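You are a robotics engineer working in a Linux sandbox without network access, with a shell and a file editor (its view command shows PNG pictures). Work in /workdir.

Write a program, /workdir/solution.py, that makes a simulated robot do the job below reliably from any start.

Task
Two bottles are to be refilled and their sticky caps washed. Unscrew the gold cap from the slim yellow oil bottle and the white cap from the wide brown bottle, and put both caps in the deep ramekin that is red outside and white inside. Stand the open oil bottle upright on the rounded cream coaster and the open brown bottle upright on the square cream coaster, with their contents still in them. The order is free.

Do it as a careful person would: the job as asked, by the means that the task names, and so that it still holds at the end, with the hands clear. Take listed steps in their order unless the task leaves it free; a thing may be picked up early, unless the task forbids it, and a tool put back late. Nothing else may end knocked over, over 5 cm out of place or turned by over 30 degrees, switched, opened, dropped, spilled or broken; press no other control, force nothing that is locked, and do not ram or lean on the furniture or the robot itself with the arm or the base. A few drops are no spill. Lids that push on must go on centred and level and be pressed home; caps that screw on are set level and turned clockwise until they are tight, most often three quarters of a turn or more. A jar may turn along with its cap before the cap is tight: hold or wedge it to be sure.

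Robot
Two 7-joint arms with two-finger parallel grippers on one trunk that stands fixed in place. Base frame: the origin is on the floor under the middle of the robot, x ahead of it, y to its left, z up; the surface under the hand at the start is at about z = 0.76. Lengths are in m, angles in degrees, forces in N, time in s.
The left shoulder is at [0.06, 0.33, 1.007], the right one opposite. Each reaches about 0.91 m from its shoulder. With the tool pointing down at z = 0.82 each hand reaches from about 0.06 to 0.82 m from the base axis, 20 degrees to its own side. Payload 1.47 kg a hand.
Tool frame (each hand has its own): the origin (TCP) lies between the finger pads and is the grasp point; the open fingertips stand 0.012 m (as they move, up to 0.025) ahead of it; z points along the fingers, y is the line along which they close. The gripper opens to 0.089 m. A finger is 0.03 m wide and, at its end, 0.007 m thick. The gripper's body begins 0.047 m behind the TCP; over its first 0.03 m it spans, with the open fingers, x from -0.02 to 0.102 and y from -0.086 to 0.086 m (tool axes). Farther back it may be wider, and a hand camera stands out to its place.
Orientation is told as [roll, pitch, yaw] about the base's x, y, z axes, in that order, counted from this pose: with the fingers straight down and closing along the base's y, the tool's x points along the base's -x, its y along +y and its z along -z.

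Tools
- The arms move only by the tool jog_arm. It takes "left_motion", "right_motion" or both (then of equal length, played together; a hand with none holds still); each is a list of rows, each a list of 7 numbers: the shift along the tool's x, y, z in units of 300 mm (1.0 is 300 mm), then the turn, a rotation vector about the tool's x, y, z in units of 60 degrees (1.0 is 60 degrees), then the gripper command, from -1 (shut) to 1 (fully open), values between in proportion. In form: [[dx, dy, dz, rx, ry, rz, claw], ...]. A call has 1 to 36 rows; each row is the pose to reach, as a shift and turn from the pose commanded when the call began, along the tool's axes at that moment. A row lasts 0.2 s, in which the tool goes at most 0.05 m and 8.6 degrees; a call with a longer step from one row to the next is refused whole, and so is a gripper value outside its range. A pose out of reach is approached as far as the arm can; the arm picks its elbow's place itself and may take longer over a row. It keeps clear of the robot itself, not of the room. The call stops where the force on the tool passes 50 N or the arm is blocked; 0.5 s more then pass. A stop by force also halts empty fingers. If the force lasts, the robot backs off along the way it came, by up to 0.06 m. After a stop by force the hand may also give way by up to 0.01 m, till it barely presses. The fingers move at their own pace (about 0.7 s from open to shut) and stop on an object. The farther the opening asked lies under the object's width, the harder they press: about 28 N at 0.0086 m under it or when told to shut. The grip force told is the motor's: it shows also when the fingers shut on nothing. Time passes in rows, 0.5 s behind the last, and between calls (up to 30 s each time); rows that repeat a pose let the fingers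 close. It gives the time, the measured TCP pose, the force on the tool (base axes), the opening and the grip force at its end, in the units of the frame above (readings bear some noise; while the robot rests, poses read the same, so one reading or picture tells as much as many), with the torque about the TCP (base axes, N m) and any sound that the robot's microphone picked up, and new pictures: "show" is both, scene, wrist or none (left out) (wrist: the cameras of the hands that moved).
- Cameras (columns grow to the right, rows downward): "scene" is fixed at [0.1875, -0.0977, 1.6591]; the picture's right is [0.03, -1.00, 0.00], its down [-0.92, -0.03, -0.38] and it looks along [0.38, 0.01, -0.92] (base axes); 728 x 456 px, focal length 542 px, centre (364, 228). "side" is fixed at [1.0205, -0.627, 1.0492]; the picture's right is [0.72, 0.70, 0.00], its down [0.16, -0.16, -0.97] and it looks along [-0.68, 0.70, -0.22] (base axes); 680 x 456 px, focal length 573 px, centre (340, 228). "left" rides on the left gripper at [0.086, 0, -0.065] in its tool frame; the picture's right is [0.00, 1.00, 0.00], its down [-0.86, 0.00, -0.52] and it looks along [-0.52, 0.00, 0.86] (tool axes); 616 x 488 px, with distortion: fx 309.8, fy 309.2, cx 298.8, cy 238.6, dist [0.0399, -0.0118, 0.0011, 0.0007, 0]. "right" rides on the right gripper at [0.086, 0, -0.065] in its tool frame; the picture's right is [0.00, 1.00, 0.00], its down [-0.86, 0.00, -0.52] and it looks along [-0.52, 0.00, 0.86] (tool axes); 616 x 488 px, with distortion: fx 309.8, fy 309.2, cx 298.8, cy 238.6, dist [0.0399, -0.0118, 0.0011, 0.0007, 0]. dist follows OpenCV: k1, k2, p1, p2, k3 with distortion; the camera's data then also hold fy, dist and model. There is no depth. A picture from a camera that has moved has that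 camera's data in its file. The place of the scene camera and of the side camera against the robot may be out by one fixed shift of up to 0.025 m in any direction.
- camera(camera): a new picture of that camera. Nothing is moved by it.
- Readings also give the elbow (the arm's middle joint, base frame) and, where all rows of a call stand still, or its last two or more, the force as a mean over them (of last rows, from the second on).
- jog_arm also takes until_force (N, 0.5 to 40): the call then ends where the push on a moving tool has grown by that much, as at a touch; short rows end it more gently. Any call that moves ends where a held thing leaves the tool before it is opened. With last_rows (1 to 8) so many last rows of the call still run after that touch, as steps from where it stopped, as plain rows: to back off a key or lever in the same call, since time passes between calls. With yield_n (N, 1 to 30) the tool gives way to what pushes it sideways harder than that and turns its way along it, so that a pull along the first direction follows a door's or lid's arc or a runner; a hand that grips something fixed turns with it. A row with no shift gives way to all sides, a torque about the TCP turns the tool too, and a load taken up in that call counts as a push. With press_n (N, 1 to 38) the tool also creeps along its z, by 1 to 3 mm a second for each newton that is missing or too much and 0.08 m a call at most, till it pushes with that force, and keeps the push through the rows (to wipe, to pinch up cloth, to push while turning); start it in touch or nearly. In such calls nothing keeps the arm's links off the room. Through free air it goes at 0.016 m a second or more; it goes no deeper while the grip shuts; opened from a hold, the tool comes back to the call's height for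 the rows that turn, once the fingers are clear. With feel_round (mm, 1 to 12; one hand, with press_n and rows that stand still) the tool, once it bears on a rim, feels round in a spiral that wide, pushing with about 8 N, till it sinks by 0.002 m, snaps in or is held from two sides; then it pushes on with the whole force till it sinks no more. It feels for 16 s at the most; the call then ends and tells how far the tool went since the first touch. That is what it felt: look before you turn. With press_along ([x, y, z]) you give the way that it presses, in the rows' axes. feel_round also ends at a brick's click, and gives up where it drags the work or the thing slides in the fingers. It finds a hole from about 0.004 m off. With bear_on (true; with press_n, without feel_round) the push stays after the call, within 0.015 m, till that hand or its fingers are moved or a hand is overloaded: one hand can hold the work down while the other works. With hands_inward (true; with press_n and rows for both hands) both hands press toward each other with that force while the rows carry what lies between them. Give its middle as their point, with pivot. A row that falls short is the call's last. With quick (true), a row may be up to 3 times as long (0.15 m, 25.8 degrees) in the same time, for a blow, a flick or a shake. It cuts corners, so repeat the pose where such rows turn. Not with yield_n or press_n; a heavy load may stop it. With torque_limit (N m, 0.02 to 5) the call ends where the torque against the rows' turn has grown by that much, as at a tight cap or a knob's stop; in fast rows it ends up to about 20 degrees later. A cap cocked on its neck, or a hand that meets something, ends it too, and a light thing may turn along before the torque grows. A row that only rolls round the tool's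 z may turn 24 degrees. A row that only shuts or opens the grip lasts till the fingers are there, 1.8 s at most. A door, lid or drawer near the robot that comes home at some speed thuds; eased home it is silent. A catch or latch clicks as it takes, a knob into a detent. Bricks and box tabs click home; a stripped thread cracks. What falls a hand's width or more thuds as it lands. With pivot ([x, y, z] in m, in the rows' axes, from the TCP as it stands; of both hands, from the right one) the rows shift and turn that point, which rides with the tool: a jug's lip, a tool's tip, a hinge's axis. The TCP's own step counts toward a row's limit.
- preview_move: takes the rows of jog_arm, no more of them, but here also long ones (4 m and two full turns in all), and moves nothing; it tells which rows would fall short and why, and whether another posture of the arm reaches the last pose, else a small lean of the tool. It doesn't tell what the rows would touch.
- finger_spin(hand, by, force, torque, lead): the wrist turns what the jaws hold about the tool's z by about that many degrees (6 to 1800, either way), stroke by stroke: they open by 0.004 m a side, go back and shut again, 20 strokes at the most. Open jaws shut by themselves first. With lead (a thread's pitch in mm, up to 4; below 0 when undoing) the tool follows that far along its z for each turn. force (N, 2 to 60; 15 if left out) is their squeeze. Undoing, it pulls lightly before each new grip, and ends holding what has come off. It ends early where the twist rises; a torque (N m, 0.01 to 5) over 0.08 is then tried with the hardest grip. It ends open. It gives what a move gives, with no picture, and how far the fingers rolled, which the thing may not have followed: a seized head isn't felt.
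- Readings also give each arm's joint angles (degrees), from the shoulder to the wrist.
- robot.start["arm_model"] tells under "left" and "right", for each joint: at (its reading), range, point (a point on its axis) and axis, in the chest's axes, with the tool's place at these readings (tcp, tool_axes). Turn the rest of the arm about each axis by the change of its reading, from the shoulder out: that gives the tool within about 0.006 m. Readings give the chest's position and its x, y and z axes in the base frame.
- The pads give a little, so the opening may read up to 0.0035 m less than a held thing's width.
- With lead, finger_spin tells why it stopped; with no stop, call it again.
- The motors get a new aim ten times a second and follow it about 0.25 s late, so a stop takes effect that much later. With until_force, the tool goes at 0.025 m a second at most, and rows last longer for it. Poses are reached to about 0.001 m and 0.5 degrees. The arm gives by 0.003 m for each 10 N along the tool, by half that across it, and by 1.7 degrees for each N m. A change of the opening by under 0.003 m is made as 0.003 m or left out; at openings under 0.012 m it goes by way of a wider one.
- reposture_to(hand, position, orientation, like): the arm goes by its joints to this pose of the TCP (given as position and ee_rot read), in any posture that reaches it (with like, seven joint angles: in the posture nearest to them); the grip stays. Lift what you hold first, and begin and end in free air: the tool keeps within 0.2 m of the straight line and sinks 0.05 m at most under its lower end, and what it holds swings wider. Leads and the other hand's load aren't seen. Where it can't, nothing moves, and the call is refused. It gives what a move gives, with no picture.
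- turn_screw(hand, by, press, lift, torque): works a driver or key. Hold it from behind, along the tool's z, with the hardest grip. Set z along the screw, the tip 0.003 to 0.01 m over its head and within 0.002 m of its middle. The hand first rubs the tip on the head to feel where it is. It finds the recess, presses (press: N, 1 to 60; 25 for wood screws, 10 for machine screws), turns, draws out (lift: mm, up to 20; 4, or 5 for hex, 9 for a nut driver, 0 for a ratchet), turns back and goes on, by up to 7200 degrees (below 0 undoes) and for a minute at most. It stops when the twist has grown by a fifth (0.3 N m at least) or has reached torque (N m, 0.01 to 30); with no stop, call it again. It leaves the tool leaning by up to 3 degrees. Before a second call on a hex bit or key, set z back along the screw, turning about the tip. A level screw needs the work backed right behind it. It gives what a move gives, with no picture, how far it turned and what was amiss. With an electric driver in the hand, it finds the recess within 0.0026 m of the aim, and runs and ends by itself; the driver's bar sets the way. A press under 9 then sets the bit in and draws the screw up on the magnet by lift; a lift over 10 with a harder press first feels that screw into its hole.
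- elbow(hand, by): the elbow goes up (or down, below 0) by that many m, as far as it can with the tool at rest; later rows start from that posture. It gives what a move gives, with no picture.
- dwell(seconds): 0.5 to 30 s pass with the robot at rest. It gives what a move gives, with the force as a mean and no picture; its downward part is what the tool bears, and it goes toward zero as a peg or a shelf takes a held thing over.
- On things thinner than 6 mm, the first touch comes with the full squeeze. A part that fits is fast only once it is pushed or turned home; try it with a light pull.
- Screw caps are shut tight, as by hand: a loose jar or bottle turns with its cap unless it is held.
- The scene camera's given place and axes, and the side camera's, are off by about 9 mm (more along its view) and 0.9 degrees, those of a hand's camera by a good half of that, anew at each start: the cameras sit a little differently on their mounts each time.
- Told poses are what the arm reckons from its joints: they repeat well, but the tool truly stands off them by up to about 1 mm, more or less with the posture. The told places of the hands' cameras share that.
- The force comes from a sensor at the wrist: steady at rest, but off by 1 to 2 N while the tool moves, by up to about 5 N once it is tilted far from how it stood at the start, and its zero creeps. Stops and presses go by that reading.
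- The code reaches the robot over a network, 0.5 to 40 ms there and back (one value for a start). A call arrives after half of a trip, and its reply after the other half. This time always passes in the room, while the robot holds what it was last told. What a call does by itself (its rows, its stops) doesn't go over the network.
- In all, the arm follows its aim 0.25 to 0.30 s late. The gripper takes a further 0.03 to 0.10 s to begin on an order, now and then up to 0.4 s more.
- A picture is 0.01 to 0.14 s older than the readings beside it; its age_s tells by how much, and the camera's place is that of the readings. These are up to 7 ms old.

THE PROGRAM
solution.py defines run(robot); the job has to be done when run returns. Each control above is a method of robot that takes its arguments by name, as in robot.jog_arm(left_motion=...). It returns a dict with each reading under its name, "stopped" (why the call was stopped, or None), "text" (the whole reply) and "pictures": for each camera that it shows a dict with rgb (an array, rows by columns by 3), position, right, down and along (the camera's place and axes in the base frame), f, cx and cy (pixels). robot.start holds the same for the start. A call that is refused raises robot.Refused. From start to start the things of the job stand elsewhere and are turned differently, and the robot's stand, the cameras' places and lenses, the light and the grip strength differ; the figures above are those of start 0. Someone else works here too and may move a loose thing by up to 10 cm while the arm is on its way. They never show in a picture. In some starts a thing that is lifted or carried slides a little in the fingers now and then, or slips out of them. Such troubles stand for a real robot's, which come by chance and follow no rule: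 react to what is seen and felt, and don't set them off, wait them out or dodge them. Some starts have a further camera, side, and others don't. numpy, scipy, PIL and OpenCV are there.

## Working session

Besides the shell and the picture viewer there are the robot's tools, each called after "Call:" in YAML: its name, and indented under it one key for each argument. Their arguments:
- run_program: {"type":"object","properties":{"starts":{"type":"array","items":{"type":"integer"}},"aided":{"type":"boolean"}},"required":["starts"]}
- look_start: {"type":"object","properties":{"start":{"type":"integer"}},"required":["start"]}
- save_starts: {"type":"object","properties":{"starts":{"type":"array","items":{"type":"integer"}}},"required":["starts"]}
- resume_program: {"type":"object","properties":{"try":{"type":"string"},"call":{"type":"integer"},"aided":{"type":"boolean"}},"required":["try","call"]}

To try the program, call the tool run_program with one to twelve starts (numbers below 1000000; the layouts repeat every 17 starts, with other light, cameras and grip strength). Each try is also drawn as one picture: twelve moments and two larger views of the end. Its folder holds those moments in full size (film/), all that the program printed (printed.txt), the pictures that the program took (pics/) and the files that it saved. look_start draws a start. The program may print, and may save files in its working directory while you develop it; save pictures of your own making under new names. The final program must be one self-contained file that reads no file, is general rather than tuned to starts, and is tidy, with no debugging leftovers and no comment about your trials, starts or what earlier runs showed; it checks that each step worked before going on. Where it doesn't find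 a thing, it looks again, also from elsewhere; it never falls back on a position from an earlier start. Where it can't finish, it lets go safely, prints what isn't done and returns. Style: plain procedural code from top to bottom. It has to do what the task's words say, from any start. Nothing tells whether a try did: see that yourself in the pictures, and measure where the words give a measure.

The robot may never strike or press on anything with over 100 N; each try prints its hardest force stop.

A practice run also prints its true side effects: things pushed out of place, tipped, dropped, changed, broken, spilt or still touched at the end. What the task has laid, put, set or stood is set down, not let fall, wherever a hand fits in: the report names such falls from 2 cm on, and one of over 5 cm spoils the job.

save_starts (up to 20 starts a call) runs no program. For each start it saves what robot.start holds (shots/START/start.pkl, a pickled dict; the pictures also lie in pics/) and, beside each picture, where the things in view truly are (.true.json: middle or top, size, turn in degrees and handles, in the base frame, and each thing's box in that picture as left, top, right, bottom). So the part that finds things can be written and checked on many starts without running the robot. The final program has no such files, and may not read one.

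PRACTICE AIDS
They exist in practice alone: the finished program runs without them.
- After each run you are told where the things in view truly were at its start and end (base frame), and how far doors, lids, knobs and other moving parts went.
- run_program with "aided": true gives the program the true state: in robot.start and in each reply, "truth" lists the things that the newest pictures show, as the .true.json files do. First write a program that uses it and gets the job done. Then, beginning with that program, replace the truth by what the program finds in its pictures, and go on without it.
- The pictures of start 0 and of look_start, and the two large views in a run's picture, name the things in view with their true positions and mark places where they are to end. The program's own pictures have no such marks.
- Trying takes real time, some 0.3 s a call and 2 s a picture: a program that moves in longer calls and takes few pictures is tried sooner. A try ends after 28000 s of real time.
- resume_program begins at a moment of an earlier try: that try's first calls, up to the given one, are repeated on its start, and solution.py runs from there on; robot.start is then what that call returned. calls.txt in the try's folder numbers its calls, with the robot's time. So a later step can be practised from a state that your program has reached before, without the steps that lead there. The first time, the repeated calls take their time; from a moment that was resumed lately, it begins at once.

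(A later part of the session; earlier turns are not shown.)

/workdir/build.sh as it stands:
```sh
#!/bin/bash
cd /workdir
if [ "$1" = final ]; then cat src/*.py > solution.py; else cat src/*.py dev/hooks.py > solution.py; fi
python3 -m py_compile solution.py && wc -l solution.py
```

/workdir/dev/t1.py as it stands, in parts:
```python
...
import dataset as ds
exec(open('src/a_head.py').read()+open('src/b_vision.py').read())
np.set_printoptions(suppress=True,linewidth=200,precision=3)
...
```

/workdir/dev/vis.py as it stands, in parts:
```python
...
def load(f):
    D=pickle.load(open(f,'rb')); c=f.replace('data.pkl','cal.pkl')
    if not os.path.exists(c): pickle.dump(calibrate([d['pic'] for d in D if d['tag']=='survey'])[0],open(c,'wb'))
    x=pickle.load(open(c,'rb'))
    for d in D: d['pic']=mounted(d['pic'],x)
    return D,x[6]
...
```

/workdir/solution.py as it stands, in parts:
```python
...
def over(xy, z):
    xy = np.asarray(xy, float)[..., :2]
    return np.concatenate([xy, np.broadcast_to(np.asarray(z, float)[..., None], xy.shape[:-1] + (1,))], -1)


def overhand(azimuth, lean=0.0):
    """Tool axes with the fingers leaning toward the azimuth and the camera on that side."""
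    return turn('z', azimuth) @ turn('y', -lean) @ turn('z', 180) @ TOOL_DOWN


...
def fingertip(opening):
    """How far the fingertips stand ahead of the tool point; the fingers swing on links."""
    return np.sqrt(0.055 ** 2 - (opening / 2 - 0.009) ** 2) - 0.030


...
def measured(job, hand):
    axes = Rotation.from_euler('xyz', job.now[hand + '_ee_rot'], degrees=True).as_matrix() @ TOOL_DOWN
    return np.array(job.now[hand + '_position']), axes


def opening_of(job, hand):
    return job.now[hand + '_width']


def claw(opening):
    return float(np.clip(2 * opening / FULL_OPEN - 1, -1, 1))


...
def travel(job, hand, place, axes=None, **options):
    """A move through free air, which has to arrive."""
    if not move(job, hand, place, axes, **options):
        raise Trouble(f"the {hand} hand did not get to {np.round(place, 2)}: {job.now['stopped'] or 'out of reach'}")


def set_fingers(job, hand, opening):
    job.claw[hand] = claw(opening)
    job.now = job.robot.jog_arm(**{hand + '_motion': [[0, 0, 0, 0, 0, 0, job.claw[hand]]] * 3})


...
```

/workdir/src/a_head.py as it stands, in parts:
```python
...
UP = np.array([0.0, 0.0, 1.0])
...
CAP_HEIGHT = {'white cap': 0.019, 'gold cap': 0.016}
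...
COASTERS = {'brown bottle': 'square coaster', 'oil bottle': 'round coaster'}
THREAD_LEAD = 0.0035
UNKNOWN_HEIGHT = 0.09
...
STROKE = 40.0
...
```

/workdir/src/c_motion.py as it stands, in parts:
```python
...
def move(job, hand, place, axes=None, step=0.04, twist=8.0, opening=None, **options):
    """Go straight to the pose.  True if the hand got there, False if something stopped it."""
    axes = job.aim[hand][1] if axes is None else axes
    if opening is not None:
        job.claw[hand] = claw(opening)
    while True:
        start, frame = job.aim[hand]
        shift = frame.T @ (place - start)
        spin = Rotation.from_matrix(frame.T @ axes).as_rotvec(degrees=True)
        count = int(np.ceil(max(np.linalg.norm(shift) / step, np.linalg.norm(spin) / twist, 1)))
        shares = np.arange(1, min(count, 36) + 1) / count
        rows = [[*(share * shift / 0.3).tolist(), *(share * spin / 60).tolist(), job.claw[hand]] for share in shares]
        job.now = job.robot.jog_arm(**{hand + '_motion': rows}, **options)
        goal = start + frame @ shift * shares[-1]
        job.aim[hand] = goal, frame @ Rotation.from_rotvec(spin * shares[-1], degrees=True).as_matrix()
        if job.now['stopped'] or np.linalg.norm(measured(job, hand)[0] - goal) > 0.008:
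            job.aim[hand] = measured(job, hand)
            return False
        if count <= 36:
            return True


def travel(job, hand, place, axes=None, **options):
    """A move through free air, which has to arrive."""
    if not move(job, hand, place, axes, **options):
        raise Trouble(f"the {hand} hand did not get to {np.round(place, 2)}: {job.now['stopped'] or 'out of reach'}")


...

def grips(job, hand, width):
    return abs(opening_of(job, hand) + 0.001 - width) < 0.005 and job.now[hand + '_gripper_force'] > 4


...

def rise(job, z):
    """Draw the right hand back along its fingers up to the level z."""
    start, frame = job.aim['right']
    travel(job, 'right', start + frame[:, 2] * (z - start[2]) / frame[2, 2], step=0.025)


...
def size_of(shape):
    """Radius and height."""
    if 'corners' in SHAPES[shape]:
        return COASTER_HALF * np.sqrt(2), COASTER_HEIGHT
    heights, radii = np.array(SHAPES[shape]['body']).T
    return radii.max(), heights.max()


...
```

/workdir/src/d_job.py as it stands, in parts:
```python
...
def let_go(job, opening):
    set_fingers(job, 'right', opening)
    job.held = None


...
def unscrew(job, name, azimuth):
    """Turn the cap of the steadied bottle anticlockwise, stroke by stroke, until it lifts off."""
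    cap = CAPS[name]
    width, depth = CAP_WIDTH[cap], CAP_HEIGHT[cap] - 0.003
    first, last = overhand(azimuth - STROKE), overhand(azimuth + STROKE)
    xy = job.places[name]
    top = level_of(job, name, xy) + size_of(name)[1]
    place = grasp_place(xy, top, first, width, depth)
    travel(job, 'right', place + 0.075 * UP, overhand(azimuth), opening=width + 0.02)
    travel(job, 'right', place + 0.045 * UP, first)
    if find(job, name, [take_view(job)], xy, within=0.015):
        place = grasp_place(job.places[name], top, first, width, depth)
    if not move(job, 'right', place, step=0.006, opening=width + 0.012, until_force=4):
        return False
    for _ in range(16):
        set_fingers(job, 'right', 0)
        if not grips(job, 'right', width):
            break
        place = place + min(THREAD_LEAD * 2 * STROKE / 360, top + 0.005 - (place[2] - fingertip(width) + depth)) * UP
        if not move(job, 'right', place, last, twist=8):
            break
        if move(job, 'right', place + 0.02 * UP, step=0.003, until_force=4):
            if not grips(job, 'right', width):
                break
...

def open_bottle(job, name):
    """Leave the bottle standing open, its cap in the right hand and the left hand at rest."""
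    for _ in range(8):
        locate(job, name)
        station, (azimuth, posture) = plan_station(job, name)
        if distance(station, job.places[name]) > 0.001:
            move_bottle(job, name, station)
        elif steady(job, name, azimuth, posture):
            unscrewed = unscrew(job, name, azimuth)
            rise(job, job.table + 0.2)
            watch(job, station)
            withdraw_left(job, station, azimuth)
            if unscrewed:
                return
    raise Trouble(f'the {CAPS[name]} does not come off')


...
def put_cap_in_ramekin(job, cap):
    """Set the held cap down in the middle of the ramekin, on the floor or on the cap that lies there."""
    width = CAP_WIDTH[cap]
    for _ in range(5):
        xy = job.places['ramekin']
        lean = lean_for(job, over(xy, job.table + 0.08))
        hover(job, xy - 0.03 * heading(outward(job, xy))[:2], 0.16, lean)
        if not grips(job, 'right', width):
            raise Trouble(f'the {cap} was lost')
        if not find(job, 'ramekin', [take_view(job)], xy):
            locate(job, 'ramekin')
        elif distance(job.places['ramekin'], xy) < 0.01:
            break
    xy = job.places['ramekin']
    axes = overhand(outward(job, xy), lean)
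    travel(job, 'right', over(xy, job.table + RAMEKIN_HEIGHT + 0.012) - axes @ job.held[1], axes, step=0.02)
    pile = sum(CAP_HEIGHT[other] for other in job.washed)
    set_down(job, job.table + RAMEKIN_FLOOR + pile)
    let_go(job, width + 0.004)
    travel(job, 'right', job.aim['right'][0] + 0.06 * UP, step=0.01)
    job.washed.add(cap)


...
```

```bash
cd /workdir && ls runs/006_start0 && grep -n "put_cap_in_ramekin" runs/006_start0/log.txt; awk '/> put_cap_in_ramekin/{f=1} f{print} /< stand_on_coaster/{if(f)exit}' runs/006_start0/log.txt | cut -c1-260 | head -70
```

```text
calls.txt
film
film.png
log.txt
pics
printed.txt
solution.py
views.pkl
155:> put_cap_in_ramekin white cap
176:< put_cap_in_ramekin None
> put_cap_in_ramekin white cap
  #74 t=157.9 jog_arm right [0.4643, -0.1528, 0.951] [-0.4, 0.6, -156.5] w 0.0441 25.8 F [0.3, -0.1, -0.4] Tz 0.0 q [-41, -10, 62, 124, 11, 59, -8]   
      TRUTH white cap [0.451, -0.4, 0.979] -> [0.466, -0.152, 0.945] tilt 1
  #75 t=158.7 jog_arm right [0.4644, -0.1519, 0.9211] [-0.3, 0.6, -156.4] w 0.0441 26.3 F [0.5, 0.0, -0.3] Tz 0.0 q [-45, -7, 67, 127, 8, 54, -6]   
      TRUTH white cap [0.466, -0.152, 0.945] -> [0.466, -0.151, 0.915] tilt 1
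  #76 camera right
    cand ramekin 0.42 0.46 [ 0.493 -0.141] | 0.24 0.17 [ 0.479 -0.254] | 0.20 0.14 [ 0.434 -0.036]
    find ramekin 1 True [0.4925, -0.1406] err [-1.5  0.4]
  #77 t=161.7 jog_arm right [0.493, -0.1395, 0.8466] [-0.3, 0.6, -156.4] w 0.0441 25.8 F [0.2, -0.3, -0.1] Tz 0.01 q [-34, 19, 59, 125, -22, 46, 16]   
      TRUTH white cap [0.466, -0.151, 0.915] -> [0.495, -0.139, 0.84] tilt 1
> set_down 0.7676
  #78 t=163.7 jog_arm right [0.4935, -0.1371, 0.8189] [-0.3, 0.6, -156.4] w 0.0441 26.3 F [0.3, -0.1, -0.1] Tz 0.0 q [-29, 23, 55, 126, -27, 43, 20] {'until_force': 3} STOP stopped in row 4 (right hand): the force on the tool changed by as much as was asked; t
      TRUTH white cap [0.495, -0.139, 0.84] -> [0.495, -0.137, 0.813] tilt 1
  #79 t=167.3 jog_arm right [0.4938, -0.139, 0.7918] [-0.3, 0.6, -156.0] w 0.0441 25.7 F [0.2, -0.3, 0.3] Tz 0.01 q [-26, 26, 50, 126, -32, 40, 22] {'until_force': 2.5} STOP stopped in row 16 (right hand): the force on the tool changed by as much as was asked;
      TRUTH white cap [0.495, -0.137, 0.813] -> [0.496, -0.138, 0.786] tilt 1
< set_down -0.002078
  #80 t=168.7 jog_arm right [0.4936, -0.1391, 0.7915] [-0.3, 0.6, -156.0] w 0.0481 0.1 F [-0.2, -0.5, -0.9] Tz 0.01 q [-26, 26, 50, 126, -32, 40, 22]   
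      TRUTH white cap [0.496, -0.138, 0.786] -> [0.496, -0.138, 0.777] tilt 0
  #81 t=170.4 jog_arm right [0.493, -0.1395, 0.8509] [-0.3, 0.6, -156.0] w 0.0481 0.1 F [0.3, -0.4, -2.3] Tz 0.0 q [-33, 17, 59, 125, -21, 46, 15]   
      TRUTH ramekin [0.493, -0.14, 0.783] -> [0.492, -0.14, 0.843] tilt 0
      TRUTH white cap [0.496, -0.138, 0.777] -> [0.495, -0.139, 0.837] tilt 0
< put_cap_in_ramekin None
> stand_on_coaster brown bottle
> locate brown bottle
  #82 t=171.8 jog_arm right [0.4923, -0.1399, 0.9493] [-0.2, 0.7, -156.0] w 0.0481 0.1 F [0.3, -0.4, -2.1] Tz 0.01 q [-42, 2, 66, 118, -2, 59, 1]   
      TRUTH ramekin [0.492, -0.14, 0.843] -> [0.491, -0.141, 0.941] tilt 0
      TRUTH white cap [0.495, -0.139, 0.837] -> [0.494, -0.139, 0.935] tilt 0
  #83 t=173.2 jog_arm right [0.4522, -0.2753, 1.0001] [0.0, 15.2, -172.1] w 0.0481 0.0 F [0.4, -0.1, -2.3] Tz 0.01 q [-38, -35, 39, 140, 29, 56, -23]   
      TRUTH ramekin [0.491, -0.141, 0.941] -> [0.453, -0.275, 0.991] tilt 15
      TRUTH white cap [0.494, -0.139, 0.935] -> [0.457, -0.275, 0.987] tilt 15
  #84 camera right
    cand open brown bottle 0.92 0.17 [ 0.47  -0.386] | 0.89 0.14 [ 0.522 -0.397] | 0.68 0.29 [ 0.472 -0.275]
    find brown bottle 1 True [0.472, -0.2751] err [-1.  -1.1]
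< locate [0.472, -0.2751]
< stand_on_coaster None
```

```bash
cd /workdir && sed -n 1,155p runs/006_start0/log.txt | cut -c1-230
```

```text
> survey
  #1 t=1.5 reposture_to left [0.3297, 0.4208, 1.1204] [-0.3, -0.3, 25.0] w 0.0887 0.1 F [0.0, 0.1, 0.2] Tz 0.0 q [7, -38, -16, 123, -9, 93, -161]   
  #2 t=5.1 reposture_to right [0.43, -0.2996, 1.0697] [-0.1, 12.0, 179.8] w 0.0887 0.0 F [0.0, 0.1, 0.0] Tz 0.0 q [2, -31, 2, 132, 0, 66, 4]   
  #3 t=5.9 jog_arm right [0.4297, -0.3002, 1.0709] [-0.1, 12.0, -179.7] w 0.0887 0.0 F [-0.1, -0.1, -0.1] Tz 0.01 q [2, -31, 1, 131, 0, 67, 4]   
  #4 camera right
  #5 t=7.5 jog_arm right [0.6599, -0.2993, 1.0701] [0.2, 30.6, 165.1] w 0.0887 0.1 F [0.1, -0.1, 0.6] Tz 0.0 q [-2, 3, 8, 107, -16, 41, 30]   
  #6 camera right
  #7 t=9.1 jog_arm right [0.7, -0.0802, 1.0697] [0.2, 19.8, -164.9] w 0.0887 0.2 F [0.3, -0.4, 0.2] Tz 0.02 q [10, 28, 17, 69, -13, 64, 12]   
  #8 camera right
  #9 t=10.8 jog_arm right [0.5786, 0.0799, 1.0701] [0.3, 25.0, -129.9] w 0.0887 0.1 F [0.0, -0.4, -0.1] Tz 0.02 q [12, 19, 29, 86, -6, 51, -8]   
  #10 camera right
  #11 t=12.8 jog_arm right [0.3995, 0.0194, 1.0695] [0.0, 14.9, -79.9] w 0.0887 0.1 F [0.4, 0.0, 0.1] Tz 0.01 q [2, -6, 35, 108, 17, 70, -67]   
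  #12 camera right
  #13 t=15.6 jog_arm right [0.5293, -0.1, 1.1192] [0.2, 3.0, -160.0] w 0.0887 0.0 F [0.0, 0.3, -0.5] Tz 0.01 q [-1, 8, 31, 83, -5, 86, 9]   
  #14 camera right
  #15 t=18.2 jog_arm right [0.4195, -0.1711, 1.0697] [-0.2, 25.2, 130.0] w 0.0887 0.1 F [0.0, 0.1, 0.2] Tz -0.01 q [-11, -27, 39, 124, -7, 71, 77]   
  #16 camera right
< calibrate ([-0.0012, 0.0045, 0.0055, -0.006, 0.0027, 0.0068], 0.7601)
    cand ramekin 0.61 0.37 [ 0.493 -0.142] | 0.42 0.19 [0.864 0.014] | 0.31 0.19 [0.876 0.04 ]
    find ramekin 7 True [0.4925, -0.1418] err [-1.5 -0.8]
    cand brown bottle 0.93 0.40 [0.72 0.06] | 0.53 0.14 [ 0.307 -0.362] | 0.49 0.15 [ 0.264 -0.042]
    find brown bottle 7 True [0.72, 0.0603] err [-2.   1.3]
    cand oil bottle 0.86 0.32 [0.62  0.071]
    find oil bottle 7 True [0.6197, 0.0714] err [-1.3  0.4]
    cand square coaster 0.95 0.27 [ 0.69  -0.222] | 0.92 0.52 [ 0.472 -0.269] | 0.54 0.17 [ 0.389 -0.004]
    find square coaster 7 True [0.4723, -0.2686] err [-0.7  0.4]
    cand round coaster 0.95 0.49 [ 0.689 -0.222] | 0.92 0.45 [ 0.472 -0.269] | 0.54 0.16 [ 0.39  -0.004]
    find round coaster 7 True [0.6892, -0.2218] err [-0.8  1.2]
< survey None
> open_bottle brown bottle
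> locate brown bottle
  #17 t=51.4 jog_arm right [0.702, 0.0494, 1.0008] [0.2, 22.8, -149.4] w 0.0887 0.0 F [-0.2, 0.1, -0.2] Tz -0.01 q [6, 47, 45, 60, -38, 60, 16]   
  #18 camera right
    cand brown bottle 0.71 0.57 [0.721 0.061] | 0.31 0.16 [0.691 0.011] | 0.30 0.20 [0.643 0.107]
    find brown bottle 1 True [0.7206, 0.0609] err [-1.4  1.9]
< locate [0.7206, 0.0609]
> plan_station brown bottle
    route [0.4723, -0.2686] ([0.4723, -0.2686], 0.008) [0.4723, -0.2686]
< plan_station ([0.4723, -0.2686], (-30.43, [57.3114, -5.8639, 2.7475, 123.3134, -76.9667, 25.8, -88.2944]))
> move_bottle brown bottle [0.4723, -0.2686]
> pick_bottle brown bottle 0
  #19 t=54.6 jog_arm right [0.6929, 0.0457, 0.9555] [0.1, 22.8, -149.4] w 0.0728 0.1 F [-0.2, 0.1, 0.0] Tz -0.01 q [2, 47, 46, 70, -41, 53, 19]   
  #20 camera right
    cand brown bottle 0.64 0.56 [0.72 0.06] | 0.40 0.19 [0.597 0.039] | 0.28 0.15 [0.71  0.015]
    find brown bottle 1 True [0.7202, 0.0603] err [-1.8  1.3]
  #21 t=58.6 jog_arm right [0.7144, 0.0582, 0.8949] [0.2, 22.8, -149.4] w 0.0728 0.1 F [0.0, 0.1, 0.0] Tz -0.01 q [6, 55, 42, 64, -43, 50, 19] {'until_force': 4}  
  #22 t=60.1 jog_arm right [0.7146, 0.0579, 0.895] [0.1, 22.8, -149.4] w 0.0444 27.8 F [0.0, -0.1, 0.1] Tz -0.01 q [6, 55, 42, 64, -43, 50, 19]   
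< pick_bottle True
> carry_to_coaster brown bottle 0.045
> carry_to brown bottle [0.4194, -0.2021] 0.045
    route [0.7195, 0.0605] ([0.68, 0.02], 0.046) [0.4194, -0.2021]
  #23 t=63.3 jog_arm right [0.7136, 0.058, 0.9531] [0.1, 22.8, -149.4] w 0.0444 27.5 F [0.2, -0.1, -0.6] Tz 0.01 q [7, 52, 43, 60, -40, 56, 17]   
      TRUTH brown bottle [0.721, 0.06, 0.823] -> [0.72, 0.06, 0.881] tilt 1
      TRUTH white cap [0.721, 0.061, 0.88] -> [0.72, 0.061, 0.938] tilt 1
  #24 t=64.9 jog_arm right [0.6736, 0.0165, 0.9528] [0.1, 22.6, -150.5] w 0.0444 27.6 F [0.2, 0.0, -0.5] Tz 0.0 q [-4, 41, 47, 82, -39, 49, 21]   
      TRUTH brown bottle [0.72, 0.06, 0.881] -> [0.68, 0.019, 0.881] tilt 1
      TRUTH white cap [0.72, 0.061, 0.938] -> [0.68, 0.019, 0.938] tilt 1
  #25 t=69.6 jog_arm right [0.4132, -0.2046, 0.953] [0.1, 22.9, -160.1] w 0.0444 27.2 F [-0.1, 0.3, -0.5] Tz 0.0 q [-19, -41, 38, 155, 40, 41, -30]   
      TRUTH brown bottle [0.68, 0.019, 0.881] -> [0.42, -0.203, 0.881] tilt 1
      TRUTH white cap [0.68, 0.019, 0.938] -> [0.42, -0.202, 0.938] tilt 1
< carry_to True
  #26 camera right
    cand square coaster 0.95 0.46 [ 0.471 -0.268] | 0.15 0.20 [ 0.503 -0.278]
    find square coaster 1 True [0.4714, -0.2683] err [-1.6  0.7]
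> carry_to brown bottle [0.4714, -0.2683] 0.045
    route [0.4187, -0.2029] ([0.445, -0.2356], 0.008) [0.4714, -0.2683]
  #27 t=71.4 jog_arm right [0.4127, -0.2054, 0.9525] [0.2, 22.9, -160.1] w 0.0444 27.6 F [0.0, 0.0, -0.5] Tz 0.0 q [-19, -41, 38, 155, 40, 41, -30]   
  #28 t=72.6 jog_arm right [0.4396, -0.2374, 0.9533] [0.1, 22.8, -165.9] w 0.0444 27.6 F [-0.2, 0.1, -0.4] Tz 0.0 q [-25, -36, 39, 152, 37, 39, -28]   
      TRUTH brown bottle [0.42, -0.204, 0.881] -> [0.446, -0.237, 0.882] tilt 1
      TRUTH white cap [0.419, -0.203, 0.938] -> [0.446, -0.236, 0.939] tilt 1
  #29 t=73.7 jog_arm right [0.466, -0.2702, 0.9532] [0.1, 22.8, -171.2] w 0.0444 27.9 F [0.3, 0.4, -0.6] Tz -0.03 q [-31, -31, 39, 150, 34, 36, -26]   
      TRUTH brown bottle [0.446, -0.237, 0.882] -> [0.473, -0.27, 0.881] tilt 1
      TRUTH white cap [0.446, -0.236, 0.939] -> [0.473, -0.269, 0.938] tilt 1
< carry_to True
  #30 camera right
    cand square coaster 
    find square coaster 1 False [0.4714, -0.2683] 
< carry_to_coaster True
> set_down 0.7681
  #31 t=75.8 jog_arm right [0.4651, -0.271, 0.9235] [0.1, 22.9, -171.6] w 0.0444 27.4 F [0.1, 0.1, -0.6] Tz -0.01 q [-30, -27, 41, 152, 36, 29, -26] {'until_force': 3}  
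      TRUTH brown bottle [0.473, -0.27, 0.881] -> [0.472, -0.271, 0.852] tilt 1
      TRUTH white cap [0.473, -0.269, 0.938] -> [0.472, -0.27, 0.909] tilt 1
  #32 t=78.9 jog_arm right [0.4662, -0.2716, 0.903] [0.1, 22.9, -171.6] w 0.0444 27.8 F [0.2, 0.1, 0.4] Tz 0.0 q [-30, -23, 43, 154, 36, 24, -26] {'until_force': 2.5} STOP stopped in row 13 (right hand): the force on the tool chan
      TRUTH brown bottle [0.472, -0.271, 0.852] -> [0.473, -0.271, 0.831] tilt 1
      TRUTH white cap [0.472, -0.27, 0.909] -> [0.473, -0.271, 0.888] tilt 1
< set_down -0.0001723
  #33 t=80.5 jog_arm right [0.4653, -0.2716, 0.9032] [0.1, 22.9, -171.6] w 0.0731 0.0 F [0.2, 0.1, -0.1] Tz 0.0 q [-30, -24, 42, 154, 36, 24, -26]   
  #34 t=81.7 jog_arm right [0.437, -0.2748, 0.97] [0.1, 23.0, -171.5] w 0.0731 0.1 F [0.0, -0.2, 0.1] Tz 0.0 q [-27, -39, 34, 153, 34, 42, -25]   
< move_bottle None
> locate brown bottle
  #35 t=82.4 jog_arm right [0.4508, -0.2715, 0.9997] [-0.2, 15.3, -171.7] w 0.0731 0.0 F [0.3, 0.1, 0.1] Tz 0.01 q [-32, -33, 35, 140, 26, 54, -20]   
  #36 camera right
    cand brown bottle 0.72 0.53 [ 0.473 -0.271] | 0.62 0.21 [ 0.502 -0.185] | 0.58 0.15 [ 0.328 -0.263]
    find brown bottle 1 True [0.4732, -0.2714] err [0.2 0.6]
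< locate [0.4732, -0.2714]
> plan_station brown bottle
    route [0.4732, -0.2714] ([0.4723, -0.2698], 0.008) [0.4714, -0.2683]
< plan_station ([0.4732, -0.2714], (-30.5, [57.1812, -5.3357, 2.917, 122.7584, -76.9326, 25.7902, -88.3564]))
> steady brown bottle -30.5 [57.1812, -5.3357, 2.917, 122.7584, -76.9326, 25.7902, -88.3564]
  #37 t=87.1 jog_arm right [0.4509, -0.3986, 0.9901] [0.0, 0.0, 80.3] w 0.0731 0.0 F [0.5, 0.2, 0.0] Tz 0.0 q [-73, -27, 54, 127, 23, 71, 69]   
  #38 t=89.2 reposture_to left [0.3859, -0.1609, 1.09] [0.5, -60.2, -30.8] w 0.0887 0.0 F [0.8, 0.0, 0.1] Tz -0.08 q [55, -5, 4, 122, -77, 26, -88]   
  #39 t=91.0 jog_arm left [0.4518, -0.2597, 0.9597] [-0.2, -59.8, -30.3] w 0.0887 0.1 F [0.9, 0.3, 0.0] Tz -0.12 q [55, 26, 4, 100, -96, 26, -68]   
  #40 camera right
    cand ramekin 0.38 0.27 [ 0.49 -0.16] | 0.25 0.20 [ 0.47  -0.053] | 0.24 0.29 [ 0.412 -0.183]
    find ramekin 1 False [0.4925, -0.1418] 
    cand brown bottle 0.92 0.39 [ 0.472 -0.272] | 0.38 0.22 [ 0.344 -0.288] | 0.36 0.14 [ 0.458 -0.203]
    find brown bottle 1 True [0.4724, -0.2722] err [-0.6 -0.2]
  #41 t=98.4 jog_arm left [0.4688, -0.2709, 0.8204] [-0.3, -59.9, -30.3] w 0.0887 0.1 F [1.0, 0.4, 0.0] Tz -0.13 q [55, 43, 4, 92, -116, 28, -47] {'until_force': 5}  
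  #42 t=100.0 jog_arm left [0.4689, -0.2706, 0.8203] [-0.3, -59.9, -30.2] w 0.0664 27.5 F [1.1, 0.3, 0.0] Tz -0.13 q [55, 43, 3, 92, -116, 28, -47]   
< steady True
> unscrew brown bottle -30.5
  #43 t=102.3 jog_arm right [0.472, -0.2711, 0.9791] [0.2, 0.1, 149.8] w 0.0653 0.0 F [0.3, 0.0, -0.1] Tz 0.0 q [-54, -20, 56, 125, 18, 67, 23]   
  #44 t=104.1 jog_arm right [0.4714, -0.272, 0.9486] [0.1, 0.1, 109.7] w 0.0653 0.2 F [0.1, 0.1, 0.0] Tz 0.0 q [-63, -24, 65, 128, 24, 63, 58]   
  #45 camera right
    cand brown bottle 0.78 0.37 [ 0.473 -0.273]
    find brown bottle 1 True [0.4726, -0.2728] err [-0.4  0.2]
  #46 t=107.1 jog_arm right [0.4718, -0.2719, 0.9043] [0.0, 0.1, 109.9] w 0.0571 0.1 F [0.4, 0.0, 0.1] Tz 0.01 q [-68, -20, 73, 133, 23, 55, 59] {'until_force': 4}  
  #47 t=109.1 jog_arm right [0.4719, -0.2719, 0.9045] [0.0, 0.1, 109.9] w 0.0441 27.3 F [0.4, 0.0, 0.0] Tz 0.01 q [-68, -20, 73, 133, 23, 55, 59]   
  #48 t=111.9 jog_arm right [0.4716, -0.2728, 0.9052] [0.2, -0.1, -170.5] w 0.0441 28.1 F [-0.7, -2.5, 0.4] Tz -0.05 q [-52, -11, 59, 133, 11, 52, -10]   
  #49 t=113.0 jog_arm right [0.4712, -0.2734, 0.9068] [0.3, -0.1, -170.5] w 0.0441 27.4 F [-0.3, -0.9, -0.8] Tz 0.01 q [-52, -11, 58, 133, 11, 53, -10] {'until_force': 4} STOP stopped in row 3 (right hand): the force on the tool c
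  #50 t=113.8 jog_arm right [0.4729, -0.2723, 0.9058] [0.1, -0.2, -170.5] w 0.0441 27.7 F [-1.5, -2.1, 0.7] Tz 0.03 q [-52, -10, 59, 133, 11, 52, -10]   
      TRUTH brown bottle [0.473, -0.274, 0.832] -> [0.475, -0.272, 0.831] tilt 0
  #51 t=115.2 jog_arm right [0.4733, -0.2719, 0.9054] [-0.3, 0.4, -170.5] w 0.0571 0.0 F [0.3, -0.1, -0.2] Tz 0.0 q [-52, -11, 58, 133, 12, 52, -11]   
  #52 t=116.5 jog_arm right [0.4736, -0.2718, 0.9052] [-0.3, -0.1, 109.5] w 0.0571 0.3 F [0.4, 0.0, -0.1] Tz 0.01 q [-66, -17, 71, 133, 21, 54, 62]   
  #53 t=118.1 jog_arm right [0.473, -0.2721, 0.9054] [-0.1, -0.1, 109.5] w 0.0444 27.6 F [-0.2, -0.3, 0.5] Tz 0.0 q [-66, -18, 71, 133, 21, 54, 62]   
  #54 t=120.7 jog_arm right [0.4725, -0.2723, 0.9057] [-0.2, -0.2, -170.4] w 0.0444 27.6 F [-1.9, -1.9, 0.0] Tz -0.03 q [-51, -10, 58, 133, 11, 53, -10]   
  #55 t=122.0 jog_arm right [0.4736, -0.2721, 0.9107] [-0.2, 0.1, -170.3] w 0.0444 27.6 F [-0.5, -1.8, 0.2] Tz 0.01 q [-51, -11, 57, 133, 12, 53, -11] {'until_force': 4} STOP stopped in row 4 (right hand): the force on the tool ch
  #56 t=122.9 jog_arm right [0.4735, -0.2722, 0.9092] [-0.3, 0.1, -170.3] w 0.0444 27.7 F [0.0, -1.3, 5.3] Tz 0.03 q [-51, -11, 57, 133, 12, 53, -11]   
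  #57 t=124.3 jog_arm right [0.4723, -0.2722, 0.9063] [-0.3, 0.1, -170.3] w 0.0563 0.0 F [0.2, -0.2, 0.0] Tz 0.01 q [-51, -10, 57, 133, 11, 52, -11]   
      TRUTH brown bottle [0.473, -0.273, 0.831] -> [0.472, -0.274, 0.834] tilt 1
  #58 t=125.9 jog_arm right [0.4724, -0.272, 0.906] [-0.2, 0.0, 109.4] w 0.0563 0.1 F [0.2, -0.1, -0.1] Tz 0.01 q [-65, -17, 70, 133, 20, 54, 62]   
  #59 t=127.8 jog_arm right [0.4719, -0.272, 0.9062] [0.0, 0.0, 109.4] w 0.0444 27.9 F [-0.2, -0.3, 0.3] Tz -0.01 q [-65, -17, 70, 133, 20, 54, 62]   
  #60 t=130.6 jog_arm right [0.472, -0.2726, 0.9068] [0.1, -0.5, -170.5] w 0.0444 27.7 F [-2.0, -1.3, 0.4] Tz -0.03 q [-51, -10, 57, 133, 10, 53, -10]   
  #61 t=131.8 jog_arm right [0.4724, -0.2733, 0.9098] [0.2, -0.5, -170.6] w 0.0444 28.0 F [-1.5, -1.5, -0.3] Tz 0.01 q [-50, -10, 57, 132, 10, 53, -10] {'until_force': 4} STOP stopped in row 4 (right hand): the force on the tool c
      TRUTH brown bottle [0.473, -0.273, 0.833] -> [0.473, -0.274, 0.836] tilt 1
      TRUTH white cap [0.473, -0.273, 0.893] -> [0.473, -0.273, 0.896] tilt 1
  #62 t=132.8 jog_arm right [0.4724, -0.2723, 0.9076] [0.1, -0.2, -170.5] w 0.0444 27.9 F [-2.0, -2.4, 1.5] Tz 0.02 q [-50, -10, 57, 133, 11, 53, -10]   
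  #63 t=134.2 jog_arm right [0.4733, -0.2716, 0.9067] [-0.3, 0.4, -170.5] w 0.0563 0.1 F [0.1, -0.3, -0.1] Tz 0.0 q [-50, -10, 56, 133, 11, 52, -10]   
  #64 t=135.7 jog_arm right [0.4723, -0.2727, 0.9064] [-0.7, -0.4, 109.4] w 0.0563 0.1 F [0.2, 0.0, -0.2] Tz 0.01 q [-63, -17, 68, 133, 21, 54, 62]   
  #65 t=137.1 jog_arm right [0.4724, -0.2723, 0.9064] [-0.5, -0.4, 109.5] w 0.0444 27.7 F [-1.3, -0.6, 0.3] Tz -0.01 q [-64, -17, 69, 133, 20, 54, 62]   
  #66 t=139.9 jog_arm right [0.4721, -0.2722, 0.9071] [-0.3, 0.4, -170.5] w 0.0444 27.0 F [-1.4, -2.2, 0.1] Tz 0.01 q [-47, -10, 54, 134, 11, 52, -10]   
  #67 t=141.8 jog_arm right [0.4731, -0.2725, 0.928] [-0.3, 0.6, -170.2] w 0.0444 27.3 F [0.2, -0.2, -0.3] Tz 0.0 q [-49, -13, 54, 131, 13, 56, -12] {'until_force': 4}  
      TRUTH white cap [0.473, -0.272, 0.896] -> [0.474, -0.272, 0.917] tilt 2
< unscrew True
  #68 t=142.8 jog_arm right [0.4723, -0.2725, 0.9605] [-0.3, 0.6, -170.2] w 0.0444 27.4 F [0.3, -0.3, -0.1] Tz -0.01 q [-47, -16, 51, 128, 15, 62, -14]   
      TRUTH white cap [0.474, -0.272, 0.917] -> [0.474, -0.272, 0.949] tilt 2
  #69 t=146.2 jog_arm right [0.4501, -0.3988, 0.9894] [-0.5, -0.4, 80.0] w 0.0444 27.0 F [0.2, 0.1, -0.3] Tz -0.01 q [-74, -29, 55, 127, 25, 71, 68]   
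      TRUTH white cap [0.474, -0.272, 0.949] -> [0.45, -0.4, 0.98] tilt 0
  #70 t=147.5 jog_arm left [0.4688, -0.2709, 0.8249] [-1.4, -60.5, -29.2] w 0.0887 0.2 F [0.6, 0.2, 0.3] Tz -0.09 q [56, 43, 4, 92, -117, 29, -46]   
      TRUTH brown bottle [0.473, -0.274, 0.836] -> [0.473, -0.274, 0.831] tilt 0
  #71 t=150.1 jog_arm left [0.4514, -0.2588, 0.965] [-1.3, -60.4, -29.3] w 0.0887 0.1 F [0.6, 0.4, -0.2] Tz -0.11 q [54, 25, 5, 100, -97, 26, -67]   
  #72 t=151.8 jog_arm left [0.3835, -0.1583, 1.0936] [-1.4, -60.5, -29.3] w 0.0887 0.1 F [0.8, 0.3, 0.2] Tz -0.1 q [52, -6, 6, 123, -76, 25, -87]   
  #73 t=154.2 reposture_to left [0.3302, 0.4205, 1.1202] [0.1, 0.0, 24.9] w 0.0887 0.2 F [0.0, 0.7, 0.1] Tz 0.01 q [7, -38, -16, 123, -10, 93, -161]   
< open_bottle None
> put_cap_in_ramekin white cap
```

```bash
cd /workdir && cat > dev/exp1.py <<'EOF'

def run(robot):
    start = robot.start
    job = SimpleNamespace(robot=robot, now=start, arms=start.get('arm_model'), chest=np.array(start['chest position']),
                          table=0.76, claw={'left': 1.0, 'right': 1.0}, places={}, held=None, opened=set(), washed=set())
    job.aim = {hand: measured(job, hand) for hand in ('left', 'right')}
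    xy=np.array([0.4935,-0.1405])
    ax=overhand(23)
    travel(job,'right',over(xy,0.9),ax,opening=0.04)
    for tip in (0.040,0.035,0.030,0.025,0.020,0.015,0.010):
        z=0.76+tip+fingertip(0.048)
        travel(job,'right',over(xy,z),ax,opening=0.04,step=0.01)
        out=[]
        for w in (0.062,):
            set_fingers(job,'right',w); set_fingers(job,'right',w)
            out.append((w,opening_of(job,'right'),job.now['right_gripper_force'],job.now['right_ft_force']))
        r=[t['centre'] for t in job.now.get('truth',[]) if t['name']=='ramekin']
        print(tip,out,job.now['right_position'],r)
        set_fingers(job,'right',0.04)
    job.now=robot.jog_arm(right_motion=[[0,0,0,0,0,0,job.claw['right']]],show='both')
EOF
cat src/*.py dev/exp1.py > solution.py; head -20 runs/006_start0/calls.txt
```

```text
1 1.5 s reposture_to
2 5.1 s reposture_to
3 5.9 s jog_arm
4 5.9 s camera
5 7.5 s jog_arm
6 7.5 s camera
7 9.1 s jog_arm
8 9.1 s camera
9 10.8 s jog_arm
10 10.8 s camera
11 12.8 s jog_arm
12 12.8 s camera
13 15.6 s jog_arm
14 15.6 s camera
15 18.2 s jog_arm
16 18.2 s camera
17 51.4 s jog_arm
18 51.4 s camera
19 54.6 s jog_arm
20 54.6 s camera
```

Call:
resume_program:
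  try: "006_start0"
  call: 15
  aided: true

```text
start 0: the program ran to its end; ended at 67 s after 30 calls; force stops 0; side effects: none; picture: runs/007_start0/film.png
truly, at the start (base frame, m): oil bottle middle [0.621, 0.071, 0.816], turned -26.0 degrees; lid middle [0.621, 0.071, 0.868], turned -26.0 degrees; ramekin middle [0.494, -0.141, 0.783], turned -24.0 degrees; vitamin bottle middle [0.722, 0.059, 0.823], turned -96.0 degrees; lid middle [0.722, 0.059, 0.88], turned -96.0 degrees; round clay coaster middle [0.69, -0.223, 0.764], turned -30.0 degrees; square clay coaster middle [0.473, -0.269, 0.764], turned 164.0 degrees; used paper towel middle [0.394, 0.247, 0.765], its own corners [[0.346, 0.277, 0.763], [0.392, 0.19, 0.765], [0.442, 0.216, 0.763], [0.397, 0.304, 0.764]], 100% lying open; wheel speed dial middle [0.462, 0.331, 0.799], turned to 0.0 degrees (shut 0.0, open 180.0); used paper towel middle [0.384, 0.271, 0.77], its own corners [[0.34, 0.333, 0.769], [0.402, 0.195, 0.768], [0.429, 0.209, 0.771], [0.367, 0.347, 0.771]], 90% lying open; wheel head middle [0.458, 0.396, 0.841], turned -90.0 degrees; clear plastic film middle [0.438, 0.051, 0.773], its own corners [[0.354, 0.121, 0.76], [0.341, 0.001, 0.76], [0.522, -0.019, 0.76], [0.536, 0.098, 0.76]], 99% lying open; cardboard box middle [0.476, 0.336, 0.801], turned -71.0 degrees; clay mould tube middle [0.571, 0.245, 0.784], turned -90.0 degrees; clear parts tray middle [0.436, 0.045, 0.769], turned -90.0 degrees; splash pan middle [0.458, 0.396, 0.827], turned -79.0 degrees
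truly, at the end (base frame, m): oil bottle middle [0.621, 0.071, 0.816], turned -26.0 degrees; lid middle [0.621, 0.071, 0.868], turned -26.0 degrees; ramekin middle [0.492, -0.14, 0.783], turned -26.0 degrees; vitamin bottle middle [0.722, 0.059, 0.823], turned -96.0 degrees; lid middle [0.722, 0.059, 0.88], turned -96.0 degrees; round clay coaster middle [0.69, -0.223, 0.764], turned -30.0 degrees; square clay coaster middle [0.473, -0.269, 0.764], turned 164.0 degrees; instruction leaflet middle [0.427, 0.039, 0.76], its own corners [[0.338, 0.097, 0.76], [0.358, -0.041, 0.76], [0.516, -0.018, 0.76], [0.496, 0.12, 0.76]], 100% lying open; clear parts tray middle [0.436, 0.045, 0.769], turned -90.0 degrees; clear plastic film middle [0.438, 0.051, 0.773], its own corners [[0.354, 0.121, 0.76], [0.341, 0.001, 0.76], [0.522, -0.019, 0.76], [0.536, 0.098, 0.76]], 99% lying open; wheel head middle [0.458, 0.396, 0.841], turned -90.0 degrees; splash pan middle [0.458, 0.396, 0.827], turned -79.0 degrees; mini pottery wheel middle [0.458, 0.396, 0.796], turned -79.0 degrees; wheel speed dial middle [0.462, 0.331, 0.799], turned to 0.0 degrees (shut 0.0, open 180.0); smeared foil scrap middle [0.341, 0.379, 0.764], its own corners [[0.319, 0.407, 0.763], [0.325, 0.347, 0.763], [0.363, 0.351, 0.763], [0.357, 0.411, 0.763]], 100% lying open; clay comb middle [0.39, 0.394, 0.764], turned -90.0 degrees
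truly, parts that move: wheel speed dial turns from 0 (shut) to 180 (open) degrees: 0 at the start, 0 to 0 on the way, 0 at the end; power station handle turns from 0 (shut) to 90 (open) degrees: 80 at the start, 80 to 80 on the way, 80 at the end
0.04 [(0.062, 0.0609, 0.0, [-0.3, 0.0, -1.0])] [0.492, -0.1401, 0.8229] [[0.492, -0.14, 0.783]]
0.035 [(0.062, 0.0615, 0.1, [0.1, 0.0, -1.6])] [0.492, -0.1401, 0.8173] [[0.492, -0.14, 0.783]]
0.03 [(0.062, 0.0615, 0.0, [-0.1, 0.1, -1.8])] [0.4923, -0.14, 0.812] [[0.492, -0.14, 0.784]]
0.025 [(0.062, 0.0609, 0.0, [-0.1, -0.1, -1.6])] [0.4919, -0.1399, 0.8068] [[0.492, -0.14, 0.784]]
0.02 [(0.062, 0.06, 0.1, [-0.1, -0.1, -1.8])] [0.4922, -0.14, 0.8022] [[0.492, -0.14, 0.784]]
0.015 [(0.062, 0.056, 0.1, [0.1, 0.1, -1.7])] [0.492, -0.1399, 0.7974] [[0.492, -0.14, 0.784]]
0.01 [(0.062, 0.0516, 0.1, [0.0, -0.3, -1.5])] [0.4923, -0.1399, 0.7921] [[0.492, -0.14, 0.783]]
```

```bash
cd /workdir && tail -1 runs/006_start0/log.txt && python3 - <<'EOF'
import re
p='src/c_motion.py'; s=open(p).read()
s=s.replace("""            job.aim[hand] = measured(job, hand)
            return False
        if count""","""            job.aim = {side: measured(job, side) for side in job.aim}
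            return False
        if count""")
s=s.replace('''    """A move through free air, which has to arrive."""
''','''    """A move through free air, which has to arrive."""
    if np.linalg.norm(measured(job, hand)[0] - job.aim[hand][0]) > 0.0015:
        job.aim[hand] = measured(job, hand)
''')
s=s.replace('''def grips(job''','''def load(job):
    """The downward pull on the right hand at rest."""
    job.now = job.robot.dwell(seconds=0.5)
    return -job.now['right_ft_force'][2]


def grips(job''')
open(p,'w').write(s)
p='src/d_job.py'; s=open(p).read()
a=s.index("    for _ in range(16):\n        set_fingers"); b=s.index("def open_bottle")
s=s[:a]+'''    slack, lowest = load(job), place[2]
    for _ in range(16):
        set_fingers(job, 'right', 0)
        if not grips(job, 'right', width):
            break
        place = over(place, min(place[2] + THREAD_LEAD * 2 * STROKE / 360, lowest + 0.005))
        if not move(job, 'right', place, last) or not move(job, 'right', place + 0.005 * UP, step=0.003):
            break
        if load(job) - slack < 1.5 and move(job, 'right', place + 0.025 * UP, step=0.003, until_force=4):
            if not grips(job, 'right', width) or not grips(job, 'left', 2 * size_of(name)[0]):
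                break
            job.held = cap, last.T @ ((depth - fingertip(width) - CAP_HEIGHT[cap]) * UP)
            job.opened.add(name)
            return True
        move(job, 'right', place, last, step=0.003)
        set_fingers(job, 'right', width + 0.012)
        travel(job, 'right', place, first, twist=20)
    move(job, 'right', place, step=0.003)
    let_go(job, width + 0.012)
    return False


'''+s[b:]
s=s.replace("CAP_WIDTH[cap], CAP_HEIGHT[cap] - 0.003","CAP_WIDTH[cap], CAP_GRIP")
a=s.index("    pile = sum(CAP_HEIGHT"); b=s.index("    job.washed.add(cap)")
s=s[:a]+'''    lowest = over(xy, job.table + FINGERS_IN_RAMEKIN) - fingertip(width) * axes[:, 2]
    move(job, 'right', lowest, step=0.003, until_force=3)
    let_go(job, width + 0.005)
    rise(job, job.aim['right'][0][2] + 0.022, 0.004)
    set_fingers(job, 'right', width - 0.005)
    rise(job, job.table + 0.12)
'''+s[b:]
open(p,'w').write(s)
p='src/c_motion.py'; s=open(p).read()
s=s.replace("def rise(job, z):","def rise(job, z, step=0.025):").replace("/ frame[2, 2], step=0.025)","/ frame[2, 2], step=step)")
open(p,'w').write(s)
p='src/a_head.py'; s=open(p).read()
s=s.replace("THREAD_LEAD =","# How far down a cap the fingers reach, and the lowest h of their tips at which they can still open in the ramekin.\nCAP_GRIP, FINGERS_IN_RAMEKIN = 0.013, 0.017\nTHREAD_LEAD =")
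open(p,'w').write(s)
EOF
./build.sh
cat > dev/brief.py <<'EOF'
import sys,glob,re
for pre in sys.argv[1:]:
    for d in sorted(glob.glob('runs/%s*'%pre)):
        print('=====',d)
        for l in open(d+'/log.txt'):
            l=l.rstrip()
            if l.startswith(('>','<')):
                if l.startswith(('> carry_to ','< carry_to ','> locate','< locate','< move_bottle','> set_down','> plan_st','< survey','> survey','< calib','< open_b','> open_b','> pick_bottle','> carry_to_c','< carry_to_coaster True','< pick_bottle True','< steady True')): continue
                print(l[:110])
            elif 'find' in l[:10]:
                m=re.search(r'err \[ *(\S+) +(\S+) *\]',l)
                if 'False' in l or (m and max(abs(float(m.group(1))),abs(float(m.group(2))))>3): print(l[:110])
            elif 'STOP' in l and 'as much as was asked' not in l: print(l[:14],l[l.index('STOP'):])
            elif not l.startswith(' '): print(l[:200])
EOF
```

```text
real time 1010.1449625492096 cpu 91.109632623
1067 solution.py
```

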